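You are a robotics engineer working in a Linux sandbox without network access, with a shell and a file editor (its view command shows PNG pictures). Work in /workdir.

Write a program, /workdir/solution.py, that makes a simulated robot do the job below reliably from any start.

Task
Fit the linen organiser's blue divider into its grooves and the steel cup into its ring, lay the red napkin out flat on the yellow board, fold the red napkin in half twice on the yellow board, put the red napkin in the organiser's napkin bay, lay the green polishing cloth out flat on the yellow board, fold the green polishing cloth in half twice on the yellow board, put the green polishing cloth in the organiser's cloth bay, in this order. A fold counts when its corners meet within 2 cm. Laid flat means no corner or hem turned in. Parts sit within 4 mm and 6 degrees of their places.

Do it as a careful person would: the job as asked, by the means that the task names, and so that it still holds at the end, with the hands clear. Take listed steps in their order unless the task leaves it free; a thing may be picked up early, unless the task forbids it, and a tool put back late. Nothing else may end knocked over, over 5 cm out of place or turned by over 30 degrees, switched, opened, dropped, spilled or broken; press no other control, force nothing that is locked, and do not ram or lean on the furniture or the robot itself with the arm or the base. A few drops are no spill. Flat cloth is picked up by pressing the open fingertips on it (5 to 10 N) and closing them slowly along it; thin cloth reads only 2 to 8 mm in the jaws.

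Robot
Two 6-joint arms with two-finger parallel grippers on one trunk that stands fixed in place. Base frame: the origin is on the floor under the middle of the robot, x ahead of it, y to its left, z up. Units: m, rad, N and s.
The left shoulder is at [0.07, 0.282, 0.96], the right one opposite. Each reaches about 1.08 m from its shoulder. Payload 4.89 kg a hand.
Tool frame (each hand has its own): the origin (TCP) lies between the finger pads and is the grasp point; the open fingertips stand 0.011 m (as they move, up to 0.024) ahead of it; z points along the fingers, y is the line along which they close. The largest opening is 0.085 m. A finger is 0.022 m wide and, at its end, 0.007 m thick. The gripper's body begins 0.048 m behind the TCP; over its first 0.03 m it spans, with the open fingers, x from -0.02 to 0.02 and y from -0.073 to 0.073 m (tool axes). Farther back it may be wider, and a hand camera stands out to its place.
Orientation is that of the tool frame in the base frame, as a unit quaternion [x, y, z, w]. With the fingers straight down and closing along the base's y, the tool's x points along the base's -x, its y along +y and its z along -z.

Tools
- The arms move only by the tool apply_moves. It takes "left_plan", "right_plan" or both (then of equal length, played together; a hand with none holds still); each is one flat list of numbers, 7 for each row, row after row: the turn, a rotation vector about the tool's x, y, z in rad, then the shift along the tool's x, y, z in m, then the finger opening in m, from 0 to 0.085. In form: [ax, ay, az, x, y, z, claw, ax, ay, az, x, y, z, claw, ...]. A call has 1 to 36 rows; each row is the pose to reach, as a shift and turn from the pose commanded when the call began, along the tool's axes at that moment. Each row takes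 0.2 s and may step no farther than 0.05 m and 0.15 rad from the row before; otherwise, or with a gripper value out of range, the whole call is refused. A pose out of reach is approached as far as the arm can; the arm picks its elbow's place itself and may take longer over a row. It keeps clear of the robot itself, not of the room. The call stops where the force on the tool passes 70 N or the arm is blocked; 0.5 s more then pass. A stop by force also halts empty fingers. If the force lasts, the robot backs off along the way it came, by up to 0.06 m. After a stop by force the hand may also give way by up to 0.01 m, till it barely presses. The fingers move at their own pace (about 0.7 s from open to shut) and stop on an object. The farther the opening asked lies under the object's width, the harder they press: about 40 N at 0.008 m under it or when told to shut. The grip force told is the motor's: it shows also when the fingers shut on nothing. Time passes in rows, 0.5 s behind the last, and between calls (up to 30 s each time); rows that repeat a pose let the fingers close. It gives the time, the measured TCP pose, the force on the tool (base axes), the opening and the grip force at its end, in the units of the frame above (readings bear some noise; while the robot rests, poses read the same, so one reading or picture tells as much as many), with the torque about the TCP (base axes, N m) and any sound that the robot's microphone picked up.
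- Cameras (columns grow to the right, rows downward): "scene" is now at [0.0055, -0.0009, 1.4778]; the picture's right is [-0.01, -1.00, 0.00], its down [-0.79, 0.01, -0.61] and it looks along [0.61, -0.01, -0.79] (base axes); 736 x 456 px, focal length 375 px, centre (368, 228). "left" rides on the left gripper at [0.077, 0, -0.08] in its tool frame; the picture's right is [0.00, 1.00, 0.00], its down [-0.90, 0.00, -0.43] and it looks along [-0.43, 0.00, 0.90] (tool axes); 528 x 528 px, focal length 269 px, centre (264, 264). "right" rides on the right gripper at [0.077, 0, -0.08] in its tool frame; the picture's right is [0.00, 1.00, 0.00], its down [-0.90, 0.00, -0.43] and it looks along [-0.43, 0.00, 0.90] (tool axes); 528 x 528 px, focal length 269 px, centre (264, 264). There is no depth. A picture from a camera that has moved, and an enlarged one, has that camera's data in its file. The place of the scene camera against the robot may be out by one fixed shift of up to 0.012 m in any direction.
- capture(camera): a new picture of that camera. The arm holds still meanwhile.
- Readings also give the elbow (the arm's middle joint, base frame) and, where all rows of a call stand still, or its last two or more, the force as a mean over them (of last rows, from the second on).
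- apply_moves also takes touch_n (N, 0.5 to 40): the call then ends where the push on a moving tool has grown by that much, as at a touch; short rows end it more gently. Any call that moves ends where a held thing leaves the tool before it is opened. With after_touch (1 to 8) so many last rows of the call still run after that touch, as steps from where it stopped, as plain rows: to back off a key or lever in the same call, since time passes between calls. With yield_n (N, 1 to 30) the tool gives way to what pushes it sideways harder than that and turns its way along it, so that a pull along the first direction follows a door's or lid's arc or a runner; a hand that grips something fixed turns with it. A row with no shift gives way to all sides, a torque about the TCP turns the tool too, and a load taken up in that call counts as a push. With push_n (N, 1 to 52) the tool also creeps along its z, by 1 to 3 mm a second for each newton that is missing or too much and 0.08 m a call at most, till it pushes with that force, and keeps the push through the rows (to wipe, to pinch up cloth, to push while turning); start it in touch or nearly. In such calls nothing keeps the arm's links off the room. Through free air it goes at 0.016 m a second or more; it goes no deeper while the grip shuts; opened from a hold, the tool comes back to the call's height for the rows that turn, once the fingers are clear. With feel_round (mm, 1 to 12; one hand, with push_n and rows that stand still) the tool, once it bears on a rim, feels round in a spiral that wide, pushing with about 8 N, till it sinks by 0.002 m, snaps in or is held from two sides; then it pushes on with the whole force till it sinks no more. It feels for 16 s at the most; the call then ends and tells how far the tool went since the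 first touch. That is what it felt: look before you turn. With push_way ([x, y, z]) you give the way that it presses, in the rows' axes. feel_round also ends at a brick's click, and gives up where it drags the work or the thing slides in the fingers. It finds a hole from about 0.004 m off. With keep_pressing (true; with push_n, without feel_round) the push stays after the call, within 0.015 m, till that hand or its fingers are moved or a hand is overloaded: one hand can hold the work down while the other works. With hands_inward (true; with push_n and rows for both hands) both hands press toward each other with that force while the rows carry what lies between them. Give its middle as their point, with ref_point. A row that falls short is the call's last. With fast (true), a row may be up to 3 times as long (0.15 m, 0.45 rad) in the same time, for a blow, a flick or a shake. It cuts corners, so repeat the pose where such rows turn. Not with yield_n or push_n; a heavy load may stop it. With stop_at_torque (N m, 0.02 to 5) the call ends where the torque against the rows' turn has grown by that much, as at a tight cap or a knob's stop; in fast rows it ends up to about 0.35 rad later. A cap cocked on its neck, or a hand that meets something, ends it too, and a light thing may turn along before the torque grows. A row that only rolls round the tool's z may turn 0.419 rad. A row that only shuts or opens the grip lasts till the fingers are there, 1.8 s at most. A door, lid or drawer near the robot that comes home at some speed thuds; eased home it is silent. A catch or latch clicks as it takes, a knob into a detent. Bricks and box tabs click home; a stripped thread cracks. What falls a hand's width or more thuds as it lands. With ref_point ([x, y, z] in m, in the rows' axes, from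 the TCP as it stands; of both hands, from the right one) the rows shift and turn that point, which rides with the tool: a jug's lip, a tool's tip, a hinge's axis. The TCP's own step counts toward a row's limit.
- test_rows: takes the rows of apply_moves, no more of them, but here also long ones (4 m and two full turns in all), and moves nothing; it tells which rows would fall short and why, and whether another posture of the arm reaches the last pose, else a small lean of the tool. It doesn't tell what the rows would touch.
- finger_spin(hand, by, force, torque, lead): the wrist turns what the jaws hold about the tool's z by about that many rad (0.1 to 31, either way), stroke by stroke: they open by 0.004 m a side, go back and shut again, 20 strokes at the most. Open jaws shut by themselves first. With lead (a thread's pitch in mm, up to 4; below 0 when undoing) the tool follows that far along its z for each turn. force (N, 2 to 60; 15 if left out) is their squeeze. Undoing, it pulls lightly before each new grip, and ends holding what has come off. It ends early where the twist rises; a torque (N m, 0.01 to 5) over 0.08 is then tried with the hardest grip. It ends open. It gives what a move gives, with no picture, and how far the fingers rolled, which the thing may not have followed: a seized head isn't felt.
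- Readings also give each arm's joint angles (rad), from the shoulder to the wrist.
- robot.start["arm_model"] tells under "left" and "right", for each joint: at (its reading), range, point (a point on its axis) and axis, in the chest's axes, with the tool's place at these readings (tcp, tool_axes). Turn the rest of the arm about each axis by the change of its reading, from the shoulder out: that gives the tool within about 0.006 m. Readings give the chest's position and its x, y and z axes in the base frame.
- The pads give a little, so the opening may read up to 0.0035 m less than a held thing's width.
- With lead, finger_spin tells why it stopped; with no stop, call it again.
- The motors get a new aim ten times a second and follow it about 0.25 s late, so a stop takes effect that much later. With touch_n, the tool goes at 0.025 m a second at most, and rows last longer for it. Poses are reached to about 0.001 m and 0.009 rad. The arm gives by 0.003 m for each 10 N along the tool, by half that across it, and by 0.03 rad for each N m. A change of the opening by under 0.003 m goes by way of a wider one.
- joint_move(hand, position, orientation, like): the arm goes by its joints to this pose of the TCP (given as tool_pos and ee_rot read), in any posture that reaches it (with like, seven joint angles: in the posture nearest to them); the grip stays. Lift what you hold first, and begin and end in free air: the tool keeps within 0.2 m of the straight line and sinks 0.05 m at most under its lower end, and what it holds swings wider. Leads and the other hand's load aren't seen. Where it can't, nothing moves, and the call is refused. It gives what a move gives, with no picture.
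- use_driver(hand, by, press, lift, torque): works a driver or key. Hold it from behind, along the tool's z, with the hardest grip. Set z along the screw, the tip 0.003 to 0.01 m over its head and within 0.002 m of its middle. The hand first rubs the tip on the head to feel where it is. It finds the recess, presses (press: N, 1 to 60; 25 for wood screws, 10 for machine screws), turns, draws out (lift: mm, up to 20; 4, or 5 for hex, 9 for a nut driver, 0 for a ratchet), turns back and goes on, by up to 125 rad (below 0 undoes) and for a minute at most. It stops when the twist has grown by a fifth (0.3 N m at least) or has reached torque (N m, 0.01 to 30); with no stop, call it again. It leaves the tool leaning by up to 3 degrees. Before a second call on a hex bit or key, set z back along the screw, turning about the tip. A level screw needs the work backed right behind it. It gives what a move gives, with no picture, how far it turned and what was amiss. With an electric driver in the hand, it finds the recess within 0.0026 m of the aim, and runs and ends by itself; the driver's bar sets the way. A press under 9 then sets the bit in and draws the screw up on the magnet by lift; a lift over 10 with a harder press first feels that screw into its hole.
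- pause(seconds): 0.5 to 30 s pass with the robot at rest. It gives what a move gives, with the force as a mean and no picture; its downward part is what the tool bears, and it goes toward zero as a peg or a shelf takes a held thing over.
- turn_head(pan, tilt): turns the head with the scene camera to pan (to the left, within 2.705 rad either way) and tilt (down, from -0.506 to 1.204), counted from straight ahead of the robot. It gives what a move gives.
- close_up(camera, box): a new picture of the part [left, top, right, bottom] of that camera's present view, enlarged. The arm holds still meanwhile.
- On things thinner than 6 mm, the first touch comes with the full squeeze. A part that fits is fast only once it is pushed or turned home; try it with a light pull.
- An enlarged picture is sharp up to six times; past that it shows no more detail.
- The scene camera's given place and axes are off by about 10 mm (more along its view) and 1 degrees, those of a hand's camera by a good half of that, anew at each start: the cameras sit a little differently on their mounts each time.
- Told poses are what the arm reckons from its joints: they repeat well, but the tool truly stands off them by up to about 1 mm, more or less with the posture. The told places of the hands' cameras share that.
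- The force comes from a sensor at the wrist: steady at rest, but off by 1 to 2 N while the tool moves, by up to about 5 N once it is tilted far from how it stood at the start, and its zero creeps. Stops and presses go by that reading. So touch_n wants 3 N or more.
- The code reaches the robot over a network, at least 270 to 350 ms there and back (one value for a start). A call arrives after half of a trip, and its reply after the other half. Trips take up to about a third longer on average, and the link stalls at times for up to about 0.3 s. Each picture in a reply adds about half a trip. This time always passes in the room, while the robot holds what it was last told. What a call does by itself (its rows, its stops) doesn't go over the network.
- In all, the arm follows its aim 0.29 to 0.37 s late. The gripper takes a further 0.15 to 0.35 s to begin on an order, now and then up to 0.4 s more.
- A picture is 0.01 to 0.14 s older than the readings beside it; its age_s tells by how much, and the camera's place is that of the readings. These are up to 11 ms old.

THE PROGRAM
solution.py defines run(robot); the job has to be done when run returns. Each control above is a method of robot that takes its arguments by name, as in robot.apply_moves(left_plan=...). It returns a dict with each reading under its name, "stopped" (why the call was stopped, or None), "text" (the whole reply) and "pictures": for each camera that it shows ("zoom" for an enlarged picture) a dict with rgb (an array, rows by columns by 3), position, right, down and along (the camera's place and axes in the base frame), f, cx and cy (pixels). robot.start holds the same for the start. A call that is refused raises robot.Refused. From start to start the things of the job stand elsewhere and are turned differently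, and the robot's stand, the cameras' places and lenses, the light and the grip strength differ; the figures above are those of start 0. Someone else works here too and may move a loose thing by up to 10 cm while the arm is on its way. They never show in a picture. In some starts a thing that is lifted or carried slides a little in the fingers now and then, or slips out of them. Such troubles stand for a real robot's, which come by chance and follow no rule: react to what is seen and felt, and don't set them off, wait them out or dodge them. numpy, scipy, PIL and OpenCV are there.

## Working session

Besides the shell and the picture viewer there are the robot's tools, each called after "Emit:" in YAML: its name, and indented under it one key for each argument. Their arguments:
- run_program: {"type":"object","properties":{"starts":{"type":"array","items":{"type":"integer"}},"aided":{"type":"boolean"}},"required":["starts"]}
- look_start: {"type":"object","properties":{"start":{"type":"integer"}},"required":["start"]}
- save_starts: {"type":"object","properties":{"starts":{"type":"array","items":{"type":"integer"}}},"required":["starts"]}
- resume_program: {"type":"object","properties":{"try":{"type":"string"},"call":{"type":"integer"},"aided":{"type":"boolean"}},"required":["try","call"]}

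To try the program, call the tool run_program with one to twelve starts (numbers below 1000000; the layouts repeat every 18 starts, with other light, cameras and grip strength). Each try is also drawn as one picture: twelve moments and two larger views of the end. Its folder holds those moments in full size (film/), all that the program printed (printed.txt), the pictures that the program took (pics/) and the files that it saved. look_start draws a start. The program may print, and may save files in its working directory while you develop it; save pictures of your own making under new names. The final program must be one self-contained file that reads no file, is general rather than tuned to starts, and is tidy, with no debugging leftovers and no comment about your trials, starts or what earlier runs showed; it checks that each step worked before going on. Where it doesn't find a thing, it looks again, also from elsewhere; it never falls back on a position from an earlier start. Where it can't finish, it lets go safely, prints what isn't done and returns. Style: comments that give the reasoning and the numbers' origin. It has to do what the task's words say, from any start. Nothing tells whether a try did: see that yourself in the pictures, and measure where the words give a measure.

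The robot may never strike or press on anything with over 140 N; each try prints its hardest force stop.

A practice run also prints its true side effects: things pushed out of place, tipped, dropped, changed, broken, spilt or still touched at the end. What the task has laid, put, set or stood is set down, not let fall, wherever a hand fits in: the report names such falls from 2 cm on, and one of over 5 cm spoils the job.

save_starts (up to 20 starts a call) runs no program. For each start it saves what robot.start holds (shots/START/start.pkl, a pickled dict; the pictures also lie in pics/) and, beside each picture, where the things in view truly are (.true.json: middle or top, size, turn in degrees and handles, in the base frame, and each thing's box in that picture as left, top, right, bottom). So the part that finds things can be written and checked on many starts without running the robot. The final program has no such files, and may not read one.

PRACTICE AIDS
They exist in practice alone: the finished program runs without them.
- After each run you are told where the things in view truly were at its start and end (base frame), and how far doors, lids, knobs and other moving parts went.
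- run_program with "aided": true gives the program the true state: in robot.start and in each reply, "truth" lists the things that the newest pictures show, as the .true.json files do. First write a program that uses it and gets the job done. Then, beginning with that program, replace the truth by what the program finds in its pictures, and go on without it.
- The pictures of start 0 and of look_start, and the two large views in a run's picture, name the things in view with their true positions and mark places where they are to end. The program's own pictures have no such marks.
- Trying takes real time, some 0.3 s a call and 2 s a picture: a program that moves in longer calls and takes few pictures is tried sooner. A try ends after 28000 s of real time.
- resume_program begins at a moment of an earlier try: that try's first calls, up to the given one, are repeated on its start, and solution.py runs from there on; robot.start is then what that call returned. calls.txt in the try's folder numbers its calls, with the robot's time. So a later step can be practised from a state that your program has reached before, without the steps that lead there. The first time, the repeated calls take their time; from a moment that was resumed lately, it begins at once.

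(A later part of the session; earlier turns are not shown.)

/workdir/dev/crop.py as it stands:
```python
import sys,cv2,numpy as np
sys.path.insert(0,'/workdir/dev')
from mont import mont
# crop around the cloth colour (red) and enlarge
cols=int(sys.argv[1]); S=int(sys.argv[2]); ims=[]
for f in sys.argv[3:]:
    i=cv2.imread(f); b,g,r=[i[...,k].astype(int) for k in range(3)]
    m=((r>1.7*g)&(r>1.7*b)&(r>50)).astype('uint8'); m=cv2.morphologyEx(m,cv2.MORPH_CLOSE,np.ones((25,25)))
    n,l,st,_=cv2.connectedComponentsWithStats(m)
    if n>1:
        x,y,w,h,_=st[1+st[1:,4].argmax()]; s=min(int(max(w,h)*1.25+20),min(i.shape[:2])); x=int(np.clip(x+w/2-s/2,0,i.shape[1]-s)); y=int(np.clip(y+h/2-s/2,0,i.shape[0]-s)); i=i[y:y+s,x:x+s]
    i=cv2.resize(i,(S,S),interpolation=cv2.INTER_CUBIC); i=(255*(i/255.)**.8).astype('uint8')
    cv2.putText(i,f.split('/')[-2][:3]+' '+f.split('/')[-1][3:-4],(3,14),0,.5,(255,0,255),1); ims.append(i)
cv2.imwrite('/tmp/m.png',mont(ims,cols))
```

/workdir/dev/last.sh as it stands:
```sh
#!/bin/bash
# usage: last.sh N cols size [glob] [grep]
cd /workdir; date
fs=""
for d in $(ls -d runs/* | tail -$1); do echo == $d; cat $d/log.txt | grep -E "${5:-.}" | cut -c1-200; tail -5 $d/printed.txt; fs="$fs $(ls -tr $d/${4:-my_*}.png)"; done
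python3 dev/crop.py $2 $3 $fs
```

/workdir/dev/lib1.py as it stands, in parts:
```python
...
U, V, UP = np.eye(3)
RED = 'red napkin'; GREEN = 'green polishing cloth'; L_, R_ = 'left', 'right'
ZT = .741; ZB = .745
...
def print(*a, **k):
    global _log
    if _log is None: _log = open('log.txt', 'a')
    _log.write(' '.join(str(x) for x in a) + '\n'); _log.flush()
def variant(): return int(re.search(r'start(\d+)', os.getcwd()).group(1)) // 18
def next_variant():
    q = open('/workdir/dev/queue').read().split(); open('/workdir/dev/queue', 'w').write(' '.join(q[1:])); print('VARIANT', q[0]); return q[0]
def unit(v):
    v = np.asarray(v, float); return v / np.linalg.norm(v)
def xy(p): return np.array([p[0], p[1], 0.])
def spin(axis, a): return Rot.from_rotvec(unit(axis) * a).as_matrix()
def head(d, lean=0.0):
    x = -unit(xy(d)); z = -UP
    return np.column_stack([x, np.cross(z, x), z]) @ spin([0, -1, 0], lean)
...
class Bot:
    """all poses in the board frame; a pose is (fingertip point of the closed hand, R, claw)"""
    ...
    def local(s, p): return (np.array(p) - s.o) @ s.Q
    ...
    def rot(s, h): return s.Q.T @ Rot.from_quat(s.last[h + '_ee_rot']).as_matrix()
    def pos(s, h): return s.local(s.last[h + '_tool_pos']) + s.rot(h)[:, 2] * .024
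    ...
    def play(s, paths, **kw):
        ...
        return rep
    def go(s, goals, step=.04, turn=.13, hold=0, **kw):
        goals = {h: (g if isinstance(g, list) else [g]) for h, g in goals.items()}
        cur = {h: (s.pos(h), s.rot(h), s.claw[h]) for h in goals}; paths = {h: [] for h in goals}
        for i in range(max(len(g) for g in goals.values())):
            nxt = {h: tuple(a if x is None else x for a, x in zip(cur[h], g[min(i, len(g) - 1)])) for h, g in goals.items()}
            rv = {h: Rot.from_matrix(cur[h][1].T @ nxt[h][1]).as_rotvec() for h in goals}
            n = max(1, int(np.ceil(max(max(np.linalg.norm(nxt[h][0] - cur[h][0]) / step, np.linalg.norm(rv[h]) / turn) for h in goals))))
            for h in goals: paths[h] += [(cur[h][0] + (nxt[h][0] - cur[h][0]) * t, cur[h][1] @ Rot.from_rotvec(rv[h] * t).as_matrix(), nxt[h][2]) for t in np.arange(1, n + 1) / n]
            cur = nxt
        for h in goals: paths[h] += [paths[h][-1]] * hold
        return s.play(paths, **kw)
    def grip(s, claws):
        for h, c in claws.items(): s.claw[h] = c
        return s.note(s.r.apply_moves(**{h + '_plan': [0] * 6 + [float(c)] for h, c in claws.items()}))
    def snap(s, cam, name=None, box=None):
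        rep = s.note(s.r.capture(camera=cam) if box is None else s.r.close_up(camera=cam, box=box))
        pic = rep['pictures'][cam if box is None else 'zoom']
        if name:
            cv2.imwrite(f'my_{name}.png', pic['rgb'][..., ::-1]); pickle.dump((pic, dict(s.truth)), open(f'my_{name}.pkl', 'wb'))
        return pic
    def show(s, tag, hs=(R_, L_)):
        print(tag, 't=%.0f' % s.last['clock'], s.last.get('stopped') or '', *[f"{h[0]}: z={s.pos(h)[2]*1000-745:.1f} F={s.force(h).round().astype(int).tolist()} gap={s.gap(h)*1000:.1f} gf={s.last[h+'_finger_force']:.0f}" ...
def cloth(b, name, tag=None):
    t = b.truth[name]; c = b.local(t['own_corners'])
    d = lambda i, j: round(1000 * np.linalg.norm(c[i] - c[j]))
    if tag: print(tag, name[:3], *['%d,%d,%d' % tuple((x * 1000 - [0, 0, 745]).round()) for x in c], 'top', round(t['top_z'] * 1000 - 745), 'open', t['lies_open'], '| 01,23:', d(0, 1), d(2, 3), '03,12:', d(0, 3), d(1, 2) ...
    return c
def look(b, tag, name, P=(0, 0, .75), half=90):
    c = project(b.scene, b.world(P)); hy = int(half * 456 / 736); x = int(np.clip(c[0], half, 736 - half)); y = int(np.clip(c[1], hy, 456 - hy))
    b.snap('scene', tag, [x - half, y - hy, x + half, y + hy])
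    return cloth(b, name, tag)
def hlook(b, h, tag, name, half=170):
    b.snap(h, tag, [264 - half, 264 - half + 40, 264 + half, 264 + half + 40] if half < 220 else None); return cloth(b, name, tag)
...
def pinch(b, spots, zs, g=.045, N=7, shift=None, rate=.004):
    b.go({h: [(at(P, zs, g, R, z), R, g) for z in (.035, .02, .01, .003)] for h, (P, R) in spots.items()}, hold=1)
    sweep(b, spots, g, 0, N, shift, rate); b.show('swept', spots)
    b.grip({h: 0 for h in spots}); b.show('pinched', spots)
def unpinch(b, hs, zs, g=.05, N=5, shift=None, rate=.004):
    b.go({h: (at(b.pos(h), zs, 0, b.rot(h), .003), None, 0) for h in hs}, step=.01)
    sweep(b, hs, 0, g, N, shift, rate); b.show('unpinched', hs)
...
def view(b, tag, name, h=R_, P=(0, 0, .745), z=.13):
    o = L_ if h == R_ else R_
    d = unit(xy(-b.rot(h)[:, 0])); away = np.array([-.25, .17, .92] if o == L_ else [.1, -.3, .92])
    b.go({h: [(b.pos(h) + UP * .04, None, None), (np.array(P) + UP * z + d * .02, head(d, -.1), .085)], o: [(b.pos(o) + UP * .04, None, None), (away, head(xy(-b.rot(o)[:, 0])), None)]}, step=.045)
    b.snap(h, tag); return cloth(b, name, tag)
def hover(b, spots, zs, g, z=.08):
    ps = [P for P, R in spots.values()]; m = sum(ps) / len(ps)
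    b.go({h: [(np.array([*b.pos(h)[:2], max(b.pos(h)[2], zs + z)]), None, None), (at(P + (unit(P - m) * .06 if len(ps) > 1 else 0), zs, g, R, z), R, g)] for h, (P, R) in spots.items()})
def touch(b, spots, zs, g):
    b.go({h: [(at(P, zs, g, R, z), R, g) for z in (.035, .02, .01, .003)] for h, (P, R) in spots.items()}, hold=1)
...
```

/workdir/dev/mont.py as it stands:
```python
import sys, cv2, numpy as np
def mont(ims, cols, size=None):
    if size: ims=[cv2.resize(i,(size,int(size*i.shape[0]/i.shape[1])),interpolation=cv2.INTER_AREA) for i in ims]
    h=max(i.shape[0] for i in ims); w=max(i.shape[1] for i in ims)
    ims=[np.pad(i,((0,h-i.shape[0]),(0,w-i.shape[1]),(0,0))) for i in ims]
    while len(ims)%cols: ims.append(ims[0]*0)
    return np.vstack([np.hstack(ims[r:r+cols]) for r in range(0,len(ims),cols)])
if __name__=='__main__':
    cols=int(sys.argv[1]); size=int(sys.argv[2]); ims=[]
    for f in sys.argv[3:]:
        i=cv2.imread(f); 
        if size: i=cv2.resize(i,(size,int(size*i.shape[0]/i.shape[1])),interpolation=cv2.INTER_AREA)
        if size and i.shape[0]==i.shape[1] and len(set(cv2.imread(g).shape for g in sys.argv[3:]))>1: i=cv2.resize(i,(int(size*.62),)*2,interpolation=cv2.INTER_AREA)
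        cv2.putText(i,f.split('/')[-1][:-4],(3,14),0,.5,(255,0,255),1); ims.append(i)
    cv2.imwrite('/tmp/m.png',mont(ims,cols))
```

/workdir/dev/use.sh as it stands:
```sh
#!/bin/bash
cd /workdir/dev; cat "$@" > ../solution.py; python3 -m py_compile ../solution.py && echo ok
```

View /workdir/runs/015_start13/film.png

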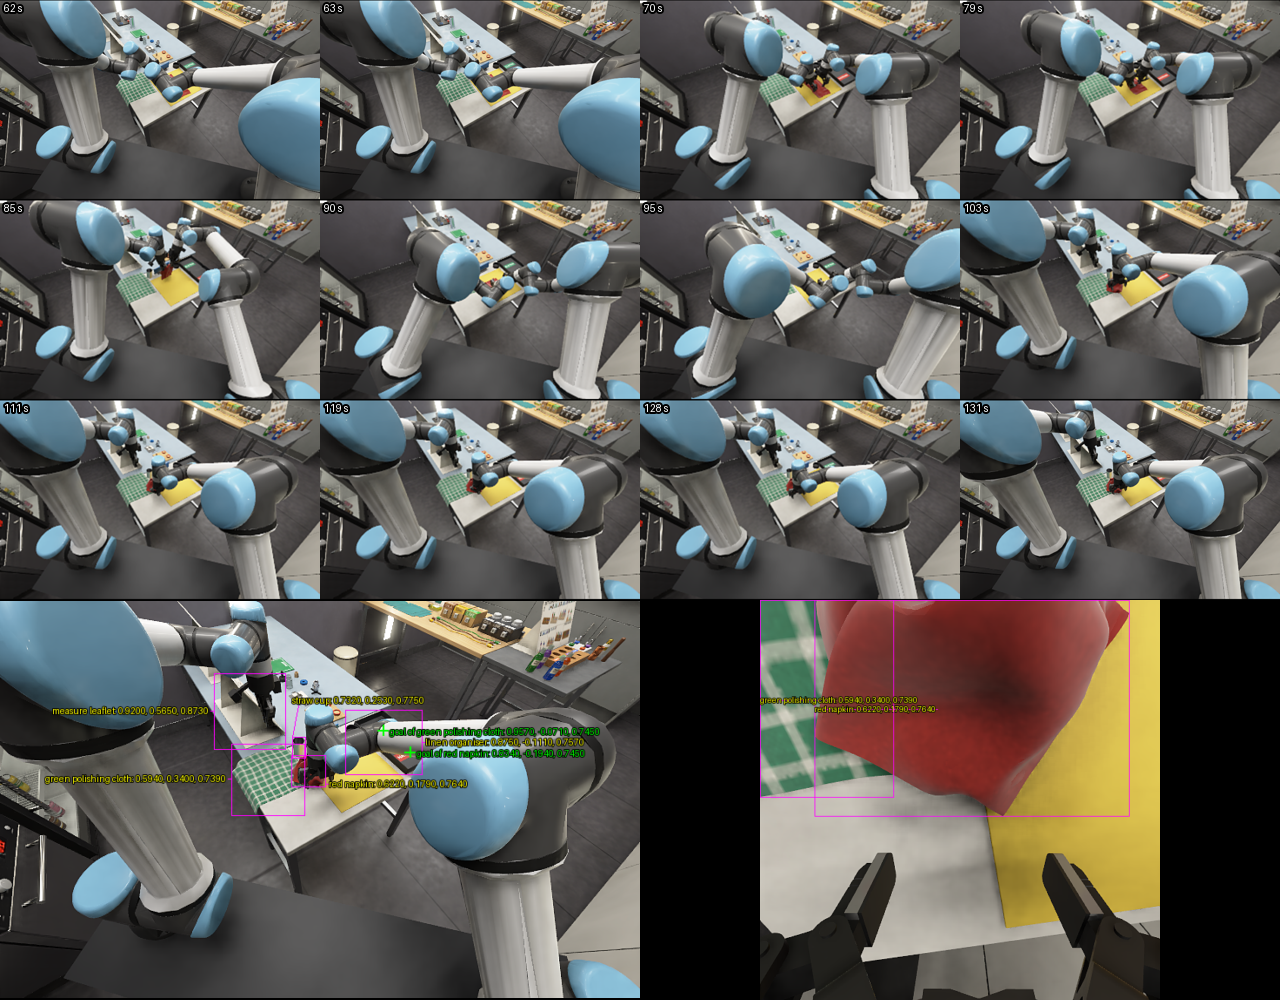

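```bash
cd /workdir; python3 - <<'E'
s=open('dev/lib1.py').read()
old=s[s.index("    def go(s, goals"):s.index("    def grip(s, claws)")]
new='''    def split(s, h, p, R):
        """orientation as heading (unwrapped about the arm's own direction) and a tilt vector"""
        ax = np.cross(-UP, R[:, 2]); n = np.linalg.norm(ax)
        tilt = ax / n * np.arctan2(n, -R[2, 2]) if n > 1e-9 else 0 * UP
        d = -(Rot.from_rotvec(-tilt).as_matrix() @ R)[:, 0]
        w = p - R[:, 2] * .266 - s.local([.06, .42 if h == L_ else -.42, 0])
        a = np.arctan2(w[1], w[0]) + (1 if h == L_ else -1) * np.arcsin(.127 / np.hypot(*w[:2]))
        return a + (np.arctan2(d[1], d[0]) - a + np.pi) % (2 * np.pi) - np.pi, tilt
    def go(s, goals, step=.04, turn=.13, hold=0, **kw):
        goals = {h: (g if isinstance(g, list) else [g]) for h, g in goals.items()}
        cur = {h: (s.pos(h), s.rot(h), s.claw[h]) for h in goals}; paths = {h: [] for h in goals}
        for i in range(max(len(g) for g in goals.values())):
            nxt = {h: tuple(a if x is None else x for a, x in zip(cur[h], g[min(i, len(g) - 1)])) for h, g in goals.items()}
            ends = {h: (*s.split(h, *cur[h][:2]), *s.split(h, *nxt[h][:2])) for h in goals}
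            ang = {h: np.hypot(e[2] - e[0], np.linalg.norm(e[3] - e[1])) for h, e in ends.items()}
            n = max(1, int(np.ceil(max(max((np.linalg.norm(nxt[h][0] - cur[h][0]) + .024 * ang[h]) / step, ang[h] / turn) for h in goals))))
            for h, (a0, t0, a1, t1) in ends.items():
                for t in np.arange(1, n + 1) / n:
                    a = a0 + (a1 - a0) * t
                    paths[h].append((cur[h][0] + (nxt[h][0] - cur[h][0]) * t, Rot.from_rotvec(t0 + (t1 - t0) * t).as_matrix() @ head([np.cos(a), np.sin(a)]), nxt[h][2]))
            cur = nxt
        for h in goals: paths[h] += [paths[h][-1]] * hold
        return s.play(paths, **kw)
'''
open('dev/lib1.py','w').write(s.replace(old,new))
E
cat > dev/e11.py <<'E'
def run(robot):
    b = Bot(robot); X = next_variant().split(',')
    c = cloth(b, RED, 'a')
    m = xy(c.mean(0)); ctr = m - V * .06 - U * .058; g = .085; zs = ZB + .004
    if X[0] == 'u': sp = {R_: (ctr, head(V))}
    if X[0] == 'ul': sp = {R_: (ctr, head(-V + U * .0, -.4))}
    if X[0] == 'v': sp = {R_: (ctr, head(-U))}
    if X[0] == 's': sp = {R_: (ctr - V * .035, head(-U))}
    hover(b, sp, ZB, g); pinch(b, sp, zs, g, N=float(X[1])); hlook(b, R_, 'e', RED, 264)
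    b.go({R_: (b.pos(R_) + UP * .12, None, None)}, step=.015, hold=3); look(b, 'f', RED); b.show('up', [R_])
    b.go({R_: (b.pos(R_) - UP * .1, None, None)}, step=.01); unpinch(b, [R_], zs, g)
    view(b, 'g', RED)
E
dev/use.sh lib1.py e11.py; echo u,7 v,7 s,7 > dev/queue
```

```text
ok
```

Emit:
resume_program:
  try: "016_start13"
  call: 36
  aided: true

```text
start 13: the program ran to its end; ended at 140 s after 13 calls; force stops 0; side effects: none; picture: runs/018_start13/film.png
truly, at the start (base frame, m): divider middle [0.826, 0.169, 0.773], turned -39.0 degrees; straw cup middle [0.732, 0.253, 0.775], turned 137.0 degrees; red napkin middle [0.433, 0.167, 0.739], its own corners [[0.251, 0.179, 0.734], [0.425, 0.002, 0.71], [0.605, 0.154, 0.746], [0.443, 0.341, 0.738]], 100% lying open; yellow board top [0.686, 0.025, 0.744], turned -45.0 degrees; organiser's napkin bay top [0.834, -0.194, 0.745], turned -45.0 degrees; green polishing cloth middle [0.593, 0.34, 0.739], its own corners [[0.408, 0.34, 0.721], [0.581, 0.156, 0.742], [0.774, 0.335, 0.741], [0.595, 0.504, 0.705]], 100% lying open; organiser's cloth bay top [0.957, -0.071, 0.745], turned -45.0 degrees; measure leaflet middle [0.92, 0.565, 0.873], turned 45.0 degrees; divider rest middle [0.826, 0.169, 0.75], turned -39.0 degrees; linen organiser middle [0.875, -0.111, 0.757], turned -45.0 degrees; valve spring middle [0.969, 0.205, 0.763], turned 135.0 degrees; plunger middle [1.025, 0.262, 0.777], turned 135.0 degrees
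truly, at the end (base frame, m): divider middle [0.826, 0.169, 0.773], turned -39.0 degrees; straw cup middle [0.732, 0.253, 0.775], turned 137.0 degrees; red napkin middle [0.691, 0.019, 0.754], its own corners [[0.763, 0.046, 0.745], [0.725, 0.032, 0.745], [0.769, 0.018, 0.757], [0.768, 0.037, 0.748]], 24% lying open; yellow board top [0.686, 0.025, 0.744], turned -45.0 degrees; organiser's napkin bay top [0.834, -0.194, 0.745], turned -45.0 degrees; green polishing cloth middle [0.594, 0.34, 0.739], its own corners [[0.414, 0.333, 0.712], [0.583, 0.157, 0.741], [0.774, 0.335, 0.741], [0.595, 0.505, 0.706]], 100% lying open; organiser's cloth bay top [0.957, -0.071, 0.745], turned -45.0 degrees; divider rest middle [0.826, 0.169, 0.75], turned -39.0 degrees; linen organiser middle [0.875, -0.111, 0.757], turned -45.0 degrees; valve spring middle [0.969, 0.205, 0.763], turned 135.0 degrees; chamber seal middle [1.029, 0.145, 0.761], turned 135.0 degrees; drying board middle [1.029, 0.202, 0.756], turned 45.0 degrees; measure leaflet middle [0.92, 0.565, 0.873], turned 45.0 degrees; chamber seal middle [1.085, 0.202, 0.761], turned 135.0 degrees
```

Emit:
resume_program:
  try: "016_start13"
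  call: 36
  aided: true

```text
start 13: the program ran to its end; ended at 135 s after 13 calls; force stops 0; side effects: none; picture: runs/019_start13/film.png
truly, at the start (base frame, m): divider middle [0.826, 0.169, 0.773], turned -39.0 degrees; straw cup middle [0.732, 0.253, 0.775], turned 137.0 degrees; red napkin middle [0.433, 0.167, 0.739], its own corners [[0.251, 0.179, 0.734], [0.425, 0.002, 0.71], [0.605, 0.154, 0.746], [0.443, 0.341, 0.738]], 100% lying open; yellow board top [0.686, 0.025, 0.744], turned -45.0 degrees; organiser's napkin bay top [0.834, -0.194, 0.745], turned -45.0 degrees; green polishing cloth middle [0.593, 0.34, 0.739], its own corners [[0.408, 0.34, 0.721], [0.581, 0.156, 0.742], [0.774, 0.335, 0.741], [0.595, 0.504, 0.705]], 100% lying open; organiser's cloth bay top [0.957, -0.071, 0.745], turned -45.0 degrees; measure leaflet middle [0.92, 0.565, 0.873], turned 45.0 degrees; divider rest middle [0.826, 0.169, 0.75], turned -39.0 degrees; linen organiser middle [0.875, -0.111, 0.757], turned -45.0 degrees; valve spring middle [0.969, 0.205, 0.763], turned 135.0 degrees; plunger middle [1.025, 0.262, 0.777], turned 135.0 degrees
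truly, at the end (base frame, m): divider middle [0.826, 0.169, 0.773], turned -39.0 degrees; straw cup middle [0.732, 0.253, 0.775], turned 137.0 degrees; red napkin middle [0.677, 0.039, 0.752], its own corners [[0.75, 0.055, 0.745], [0.747, 0.051, 0.745], [0.76, 0.036, 0.75], [0.755, 0.05, 0.745]], 25% lying open; yellow board top [0.686, 0.025, 0.744], turned -45.0 degrees; organiser's napkin bay top [0.834, -0.194, 0.745], turned -45.0 degrees; green polishing cloth middle [0.594, 0.34, 0.739], its own corners [[0.414, 0.333, 0.712], [0.583, 0.157, 0.741], [0.774, 0.335, 0.741], [0.595, 0.505, 0.706]], 100% lying open; organiser's cloth bay top [0.957, -0.071, 0.745], turned -45.0 degrees; divider rest middle [0.826, 0.169, 0.75], turned -39.0 degrees; linen organiser middle [0.875, -0.111, 0.757], turned -45.0 degrees; measure leaflet middle [0.92, 0.565, 0.873], turned 45.0 degrees; drying board middle [1.029, 0.202, 0.756], turned 45.0 degrees
```

Emit:
resume_program:
  try: "016_start13"
  call: 36
  aided: true

```text
start 13: the program ran to its end; ended at 134 s after 13 calls; force stops 0; side effects: none; picture: runs/020_start13/film.png
truly, at the start (base frame, m): divider middle [0.826, 0.169, 0.773], turned -39.0 degrees; straw cup middle [0.732, 0.253, 0.775], turned 137.0 degrees; red napkin middle [0.433, 0.167, 0.739], its own corners [[0.251, 0.179, 0.734], [0.425, 0.002, 0.71], [0.605, 0.154, 0.746], [0.443, 0.341, 0.738]], 100% lying open; yellow board top [0.686, 0.025, 0.744], turned -45.0 degrees; organiser's napkin bay top [0.834, -0.194, 0.745], turned -45.0 degrees; green polishing cloth middle [0.593, 0.34, 0.739], its own corners [[0.408, 0.34, 0.721], [0.581, 0.156, 0.742], [0.774, 0.335, 0.741], [0.595, 0.504, 0.705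]], 100% lying open; organiser's cloth bay top [0.957, -0.071, 0.745], turned -45.0 degrees; measure leaflet middle [0.92, 0.565, 0.873], turned 45.0 degrees; divider rest middle [0.826, 0.169, 0.75], turned -39.0 degrees; linen organiser middle [0.875, -0.111, 0.757], turned -45.0 degrees; valve spring middle [0.969, 0.205, 0.763], turned 135.0 degrees; plunger middle [1.025, 0.262, 0.777], turned 135.0 degrees
truly, at the end (base frame, m): divider middle [0.826, 0.169, 0.773], turned -39.0 degrees; straw cup middle [0.732, 0.253, 0.775], turned 137.0 degrees; red napkin middle [0.682, 0.041, 0.753], its own corners [[0.764, 0.046, 0.745], [0.748, 0.057, 0.745], [0.757, 0.027, 0.749], [0.759, 0.041, 0.746]], 24% lying open; yellow board top [0.686, 0.025, 0.744], turned -45.0 degrees; organiser's napkin bay top [0.834, -0.194, 0.745], turned -45.0 degrees; green polishing cloth middle [0.594, 0.34, 0.739], its own corners [[0.414, 0.333, 0.712], [0.583, 0.157, 0.741], [0.774, 0.335, 0.741], [0.595, 0.505, 0.706]], 100% lying open; organiser's cloth bay top [0.957, -0.071, 0.745], turned -45.0 degrees; divider rest middle [0.826, 0.169, 0.75], turned -39.0 degrees; linen organiser middle [0.875, -0.111, 0.757], turned -45.0 degrees; measure leaflet middle [0.92, 0.565, 0.873], turned 45.0 degrees; drying board middle [1.029, 0.202, 0.756], turned 45.0 degrees
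```

```bash
cd /workdir; dev/last.sh 3 6 320
```

```text
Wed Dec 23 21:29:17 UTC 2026
== runs/018_start13
VARIANT u,7
a red 27,69,0 34,51,0 45,59,6 30,67,0 top 31 open 0.28 | 01,23: 20 18 03,12: 4 14 02,13: 21 17
swept t=119  r: z=1.5 F=[0, -1, 7] gap=5.6 gf=3
pinched t=120  r: z=1.5 F=[0, -1, 7] gap=5.6 gf=4
e red 4,68,0 18,52,0 28,52,3 11,65,0 top 44 open 0.16 | 01,23: 21 21 03,12: 8 11 02,13: 29 15
f red -18,70,95 -16,52,74 4,48,74 -7,65,86 top 161 open 0.12 | 01,23: 28 24 03,12: 15 21 02,13: 37 20
up t=124  r: z=117.8 F=[0, 0, -1] gap=3.9 gf=22
unpinched t=136  r: z=-12.9 F=[1, 0, 6] gap=85.7 gf=0
g red 40,69,0 23,33,0 64,54,12 49,66,3 top 41 open 0.24 | 01,23: 40 21 03,12: 11 48 02,13: 31 43
== runs/019_start13
VARIANT v,7
a red 27,69,0 34,51,0 45,59,6 30,67,0 top 31 open 0.28 | 01,23: 20 18 03,12: 4 14 02,13: 21 17
swept t=115  r: z=2.5 F=[0, -2, 9] gap=3.9 gf=22
pinched t=116  r: z=2.5 F=[0, -2, 9] gap=3.9 gf=22
e red 13,49,0 25,30,0 10,61,4 10,52,0 top 41 open 0.15 | 01,23: 23 9 03,12: 4 34 02,13: 12 26
f red 17,38,91 16,27,78 23,51,104 17,42,95 top 157 open 0.14 | 01,23: 17 14 03,12: 6 36 02,13: 19 23
up t=120  r: z=118.8 F=[0, 0, -1] gap=3.9 gf=22
unpinched t=132  r: z=-12.1 F=[-1, 0, 4] gap=85.7 gf=0
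g red 24,66,0 25,62,0 45,60,5 31,66,0 top 32 open 0.25 | 01,23: 5 16 03,12: 7 20 02,13: 22 8
== runs/020_start13
VARIANT s,7
a red 27,69,0 34,51,0 45,59,6 30,67,0 top 31 open 0.28 | 01,23: 20 18 03,12: 4 14 02,13: 21 17
swept t=114  r: z=1.2 F=[0, -2, 7] gap=3.1 gf=22
pinched t=116  r: z=1.2 F=[0, -2, 7] gap=3.1 gf=22
e red 35,36,1 38,24,0 43,21,8 34,31,2 top 53 open 0.16 | 01,23: 13 15 03,12: 5 10 02,13: 19 8
f red 38,8,68 30,-5,59 38,11,86 35,8,72 top 169 open 0.11 | 01,23: 18 15 03,12: 5 32 02,13: 18 19
up t=119  r: z=117.4 F=[0, 0, -1] gap=3.1 gf=22
unpinched t=131  r: z=-12.5 F=[1, 0, 5] gap=85.7 gf=0
g red 40,70,0 21,66,0 49,52,4 40,63,1 top 40 open 0.24 | 01,23: 19 14 03,12: 7 32 02,13: 21 19
```

View /tmp/m.png

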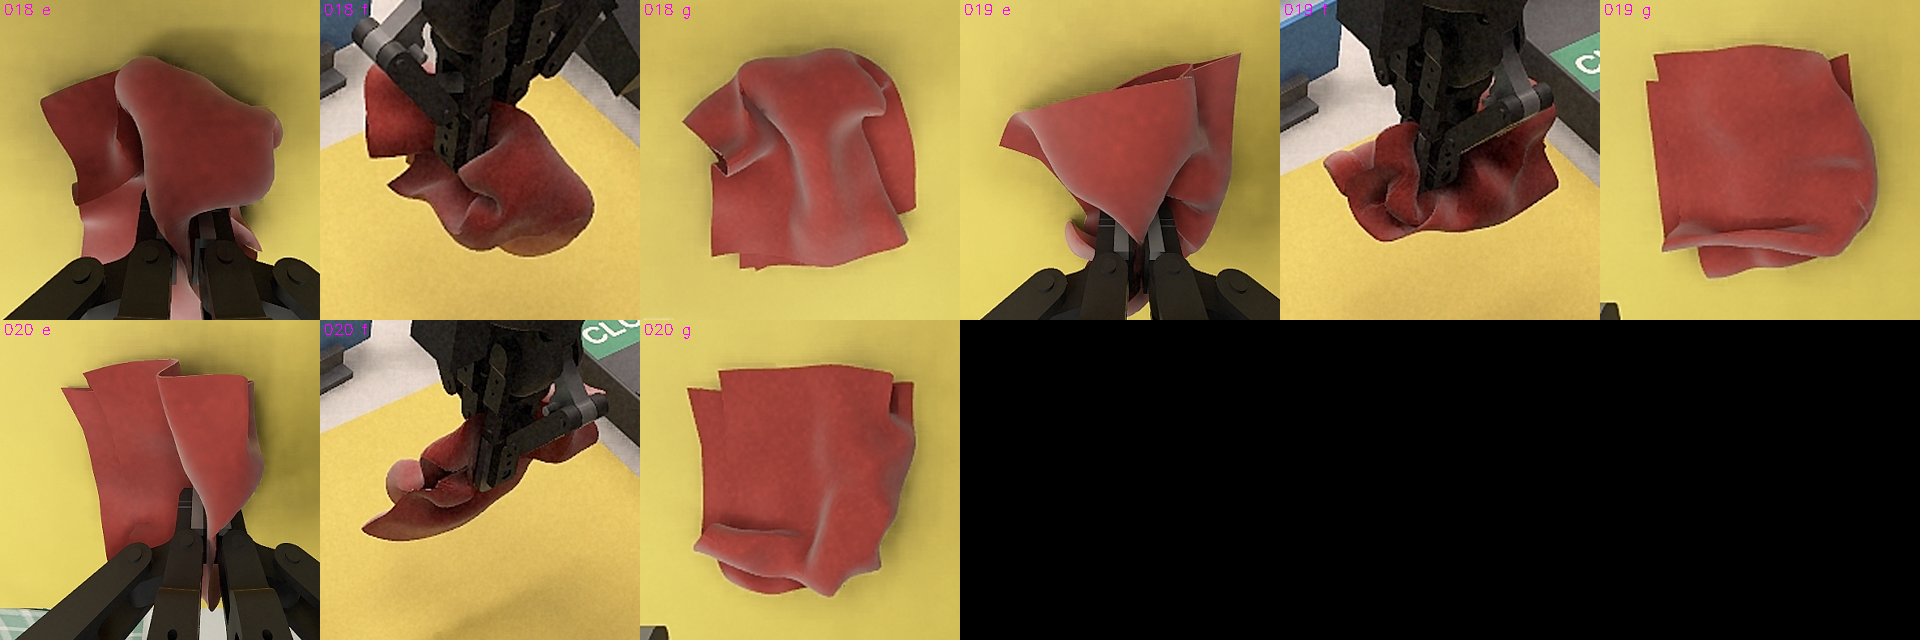

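```bash
cd /workdir
ls runs/002_start3/*.png; python3 dev/mont.py 4 490 runs/002_start3/my_*.png
```

```text
runs/002_start3/film.png
runs/002_start3/my_div.png
runs/002_start3/my_groove1.png
runs/002_start3/my_groove2.png
runs/002_start3/my_groove3.png
runs/002_start3/my_groove4.png
runs/002_start3/my_l1.png
runs/002_start3/my_l2.png
runs/002_start3/my_r1.png
runs/002_start3/my_r2.png
runs/002_start3/my_ring.png
runs/002_start3/my_scene_cloth.png
runs/002_start3/my_scene_org.png
```

View /tmp/m.png

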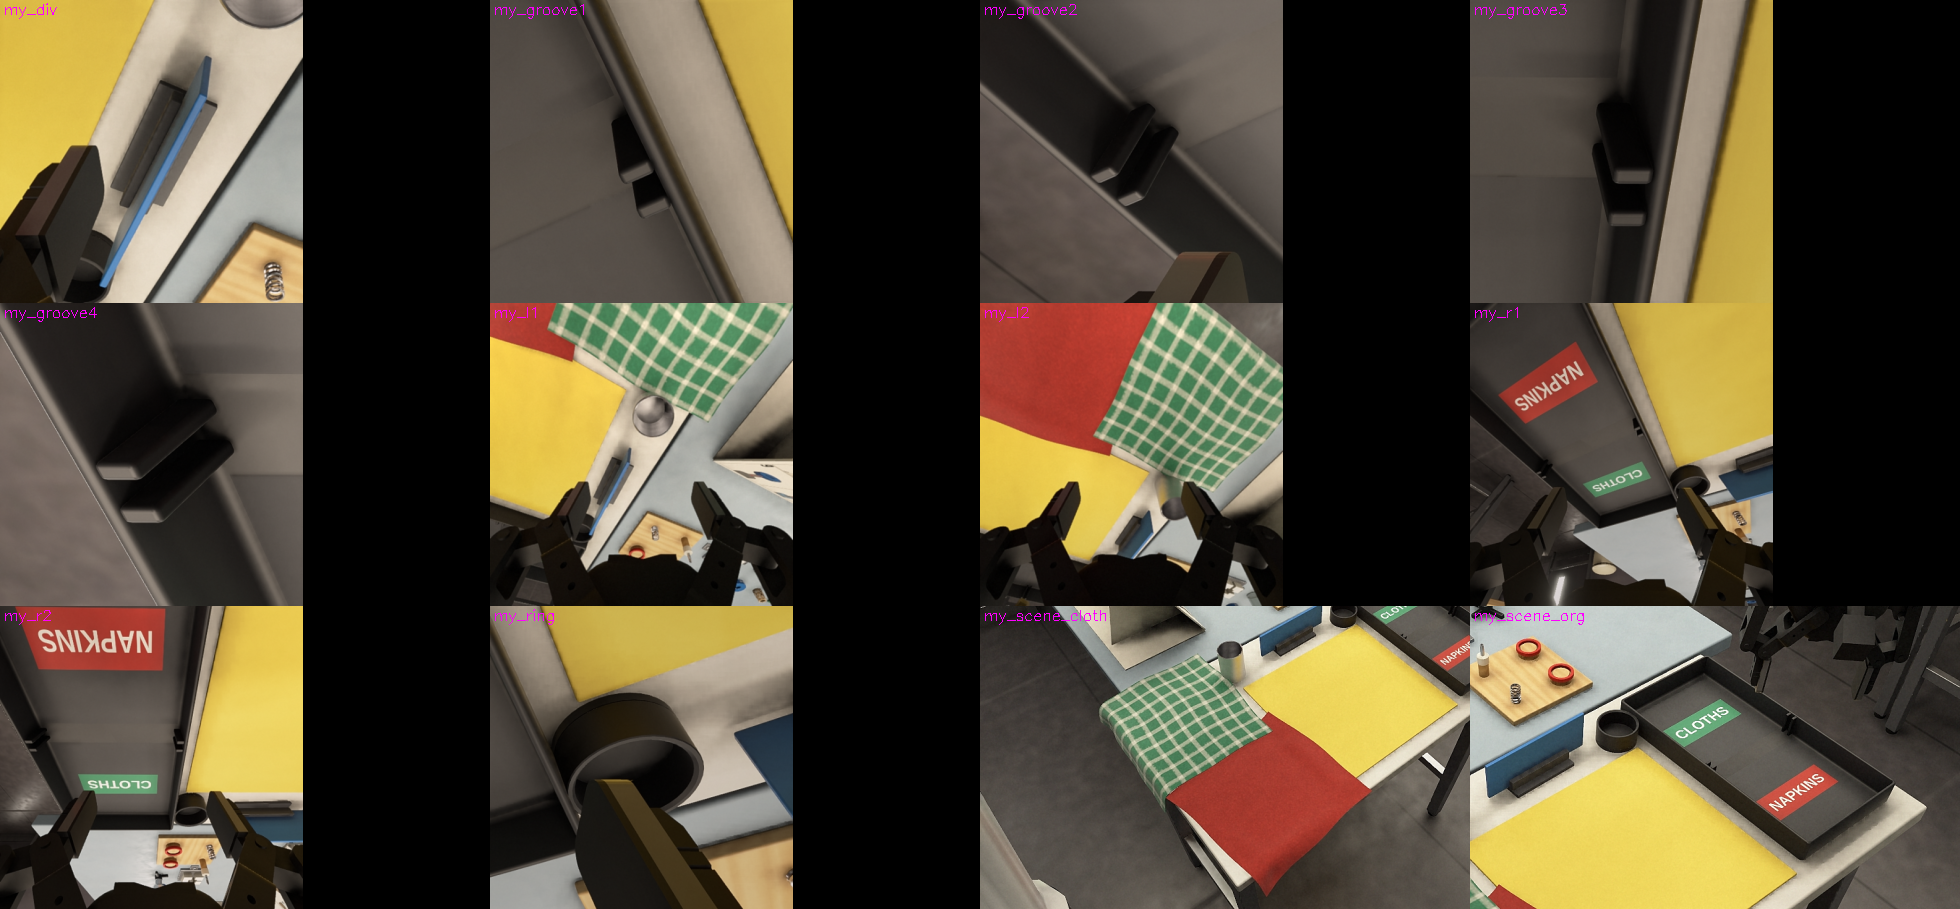

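```bash
cd /workdir; cat > dev/kin.py <<'E'
class Arm:
    """The arm's kinematics, from the model that the robot gives at the start."""
    def __init__(self, model, chest):
        live = [i for i, a in enumerate(model['axis']) if np.any(a)]
        self.live = live
        self.rest = np.array(model['at'])[live]
        self.range = np.array(model['range'])[live]
        self.points = np.array(model['point'])[live] + chest
        self.axes = np.array([unit(model['axis'][i]) for i in live])
        self.tcp = np.array(model['tcp']) + chest
        self.tool = np.array(model['tool_axes']).T
    def forward(self, q):
        R, t, points, axes = np.eye(3), np.zeros(3), [], []
        for turn, point, axis in zip(Rot.from_rotvec(self.axes * (q - self.rest)[:, None]).as_matrix(), self.points, self.axes):
            points.append(R @ point + t); axes.append(R @ axis)
            t = t + R @ (point - turn @ point); R = R @ turn
        return R @ self.tcp + t, R @ self.tool, np.array(points), np.array(axes)
    def solve(self, p, R, q):
        q = q.copy()
        for _ in range(40):
            p1, R1, points, axes = self.forward(q)
            err = np.r_[p - p1, Rot.from_matrix(R @ R1.T).as_rotvec() * .3]
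            if np.linalg.norm(err) < 3e-4: return q
            J = np.c_[np.cross(axes, p1 - points), axes * .3].T
            dq = J.T @ np.linalg.solve(J @ J.T + 1e-4 * np.eye(6), err)
            q += dq * min(1, .5 / np.abs(dq).max())
            q[2] = max(q[2], .02)
        return None
    def slack(self, p, R):
        q = self.solve(p, R, self.rest)
        if q is None: return -1, None
        q[5] = (q[5] + np.pi) % (2 * np.pi) - np.pi
        return min((q - self.range[:, 0]).min(), (self.range[:, 1] - q).min()), q
E
cat > /tmp/t.py <<'E'
exec(open('/workdir/dev/lib1.py').read()); exec(open('/workdir/dev/kin.py').read())
import builtins, json; print=builtins.print
for i in range(18):
    s=pickle.load(open(f'/workdir/shots/{i}/start.pkl','rb'))
    T={}
    for c in ('scene','left','right'):
        for t in json.load(open(f'/workdir/shots/{i}/pics/000_{c}.true.json'))['things']: T[t['name']]=t
    o=xy(T['yellow board']['top']); Q=spin(UP,-np.pi/4); A={h:Arm(s['arm_model'][h],np.array(s['chest position'])) for h in (L_,R_)}
    W=lambda p:o+Q@np.array(p)
    d=np.array(T['divider']['centre']); a=np.radians(T['divider']['yaw']); du=np.array([np.cos(a),np.sin(a),0]); cup=np.array(T['straw cup']['centre'])
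    out=''
    for h in (L_,R_):
        best=None
        for lean in np.arange(0,1.1,.1):
            for off in (0,-.025,-.05):
                for sg in (1,-1):
                    for ls in (1,-1):
                        s1=A[h].slack(d+du*off+UP*.03,head(du*sg,lean*ls))[0]; s2=A[h].slack(W([.26+off,.0375,.79]),head(Q@U*sg,lean*ls))[0]
                        if min(s1,s2)>.15 and best is None: best=(round(lean*ls,1),off,sg)
            if best: break
        out+=f' {h[0]} div {best}'
        best=None
        for lean in np.arange(0,1.1,.1):
            r=W([.14,.18,.79]); rad=unit(xy(r)-[.06,.42 if h==L_ else -.42,0])
            if min(A[h].slack(r,head(rad,lean))[0],A[h].slack(cup+UP*.02,head(rad,lean))[0])>.15: best=round(lean,1); break
        out+=f' cup {best}'
    print(i,o[:2],out.replace('np.float64',''))
E
python3 /tmp/t.py
```

```text
0 [ 0.721 -0.081]  l div ((0.7), -0.05, 1) cup 0.4 r div ((0.0), -0.025, 1) cup 0.2
1 [ 0.721 -0.01 ]  l div ((0.4), -0.05, 1) cup 0.3 r div None cup 0.3
2 [ 0.686 -0.045]  l div ((0.4), -0.05, 1) cup 0.2 r div ((0.0), -0.025, 1) cup 0.1
3 [ 0.651 -0.01 ]  l div ((0.1), -0.05, 1) cup 0.0 r div ((0.0), 0, 1) cup 0.1
4 [ 0.651 -0.081]  l div ((0.3), -0.05, 1) cup 0.1 r div ((0.0), 0, 1) cup 0.0
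5 [ 0.686 -0.187]  l div None cup 0.6 r div ((0.0), 0, 1) cup 0.0
6 [0.651 0.061]  l div ((0.0), -0.05, 1) cup 0.0 r div None cup 0.2
7 [ 0.686 -0.187]  l div None cup 0.6 r div ((0.0), 0, 1) cup 0.0
8 [ 0.757 -0.045]  l div ((0.7), -0.05, 1) cup 0.5 r div None cup 0.4
9 [ 0.721 -0.01 ]  l div ((0.4), -0.05, 1) cup 0.3 r div None cup 0.3
10 [0.721 0.061]  l div ((0.2), -0.05, 1) cup 0.2 r div None cup 0.5
11 [ 0.651 -0.151]  l div ((0.6), -0.05, 1) cup 0.3 r div ((0.0), 0, 1) cup 0.0
12 [ 0.651 -0.01 ]  l div ((0.1), -0.05, 1) cup 0.0 r div ((0.0), 0, 1) cup 0.2
13 [0.686 0.025]  l div ((0.2), -0.05, 1) cup 0.1 r div None cup 0.3
14 [ 0.721 -0.081]  l div ((0.7), -0.05, 1) cup 0.4 r div ((0.2), -0.05, 1) cup 0.2
15 [ 0.651 -0.01 ]  l div ((0.1), -0.05, 1) cup 0.0 r div ((0.0), 0, 1) cup 0.1
16 [ 0.615 -0.116]  l div ((0.3), -0.05, 1) cup 0.1 r div ((0.0), 0, 1) cup 0.0
17 [0.651 0.061]  l div ((0.0), -0.05, 1) cup 0.0 r div None cup 0.2
```

```bash
cd /workdir
cat > dev/e12.py <<'E'
PARK = {L_: np.array([-.27, .15, .93]), R_: np.array([.08, -.3, .93])}
def shot(b, h, name, cam, d, z, lean=0):
    d = unit(d); R = head(d, lean); p = np.array([cam[0], cam[1], .745 + z]) + R @ [-.077, 0, .104]
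    b.go({h: (p, R, .085)}, step=.045, hold=1); return b.snap(h, name)
def carry(b, h, goal, ang, N, via=None, step=.012):
    """slide while pressing, turning by ang"""
    p0, R0 = b.pos(h), b.rot(h); pts = [p0] + ([np.array([*via[:2], p0[2]])] if via is not None else []) + [np.array([*goal[:2], p0[2]])]
    s = np.r_[0, np.cumsum([np.linalg.norm(q - p) for p, q in zip(pts, pts[1:])])]
    n = int(max(s[-1] / step, abs(ang) / .05)) + 1
    ts = np.r_[[0] * 4, np.arange(1, n + 1) / n, 1]
    b.play({h: [(np.array([np.interp(t * s[-1], s, [p[k] for p in pts]) for k in range(3)]), spin(UP, ang * t) @ R0, b.claw[h]) for t in ts]}, push_n=N)
    b.show('slid', [h])
def run(robot):
    b = Bot(robot); X = variant()
    b.go({h: (np.array([*b.pos(h)[:2], max(b.pos(h)[2], .95)]), None, None) for h in (L_, R_)})
    b.go({L_: (PARK[L_], head(U), .085), R_: (PARK[R_], head(V), .085)}); b.snap('scene', 'k_scene')
    shot(b, R_, 'k_r1', (.17, -.1), V, .27); shot(b, R_, 'k_r2', (.03, 0), U, .27); shot(b, R_, 'k_r3', (.12, .02), U, .2)
    shot(b, R_, 'k_r4', (.25, 0), -U, .27); shot(b, R_, 'k_r5', (.26, -.07), V, .2)
    b.snap(R_, 'z_r5', [132, 132, 396, 396]); shot(b, R_, 'k_r6', (.1, .03), V, .22, .2); b.snap(R_, 'z_r6', [132, 132, 396, 396]); shot(b, R_, 'k_r7', (-.06, .04), V, .24, .2)
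    b.go({R_: (PARK[R_], head(V), .085)})
    shot(b, L_, 'k_l1', (-.1, 0), U, .27); shot(b, L_, 'k_l2', (-.03, .18), -V, .27); shot(b, L_, 'k_l3', (-.08, -.03), V, .22); shot(b, L_, 'k_l4', (-.12, .15), U, .22);  shot(b, L_, 'k_l5', (-.3, .02), U, .3)
    b.go({L_: (PARK[L_] + V * .05, head(U), .085)})
    c = cloth(b, RED, 'start'); gc = cloth(b, GREEN, 'start')
    ue = lambda v: np.interp(v, [c[1][1], c[2][1]], [c[1][0], c[2][0]])
    g = min(.085, gc[1][1] - .012 + .135 - .014); vc = -.135 + g / 2 + .007
    e = unit(xy(c[2] - c[3])); ang = np.arctan2(e[1], e[0]); Q = spin(UP, -ang); ctr = xy(c[2]) + Q.T @ [-.125, -.125, 0]
    front = min(ue(vc - g / 2), ue(vc + g / 2)); R = head(U)
    if front < -.138:
        if X == 0:
            sp = {R_: (np.array([-.21, vc, 0]), R)}; hover(b, sp, ZT, g); touch(b, sp, ZT, g); carry(b, R_, [-.168, vc], 0, 5, step=.006); hlook(b, R_, 'a0', RED, 264)
            front += .042; ctr = ctr + U * .042
            sp = {R_: (np.array([max(front - .014, -.14), vc, 0]), R)}; hover(b, sp, ZB, g, .03); touch(b, sp, ZB, g)
        else:
            sp = {R_: (np.array([min(front - .012, -.17), vc, 0]), R)}; hover(b, sp, ZT, g); pinch(b, sp, ZT, g)
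            p = b.pos(R_); b.go({R_: [(p + UP * .02, None, None), (p + UP * .02 + U * .06, None, None)]}, step=.01); hlook(b, R_, 'a0', RED, 264)
            unpinch(b, [R_], ZB, g); ctr = ctr + U * .06
    else:
        sp = {R_: (np.array([max(front - .014, -.14), vc, 0]), R)}; hover(b, sp, ZB, g); touch(b, sp, ZB, g)
    p = xy(b.pos(R_)); goal = Q @ (p - ctr)
    carry(b, R_, goal, -ang, 5, via=p + U * .12)
    c = view(b, 'a1', RED); cloth(b, GREEN, 'end'); b.go({R_: (PARK[R_], head(V), .085)}); look(b, 'a2', RED, (-.12, .05, .745), 130)
E
dev/use.sh lib1.py e12.py
```

```text
ok
```

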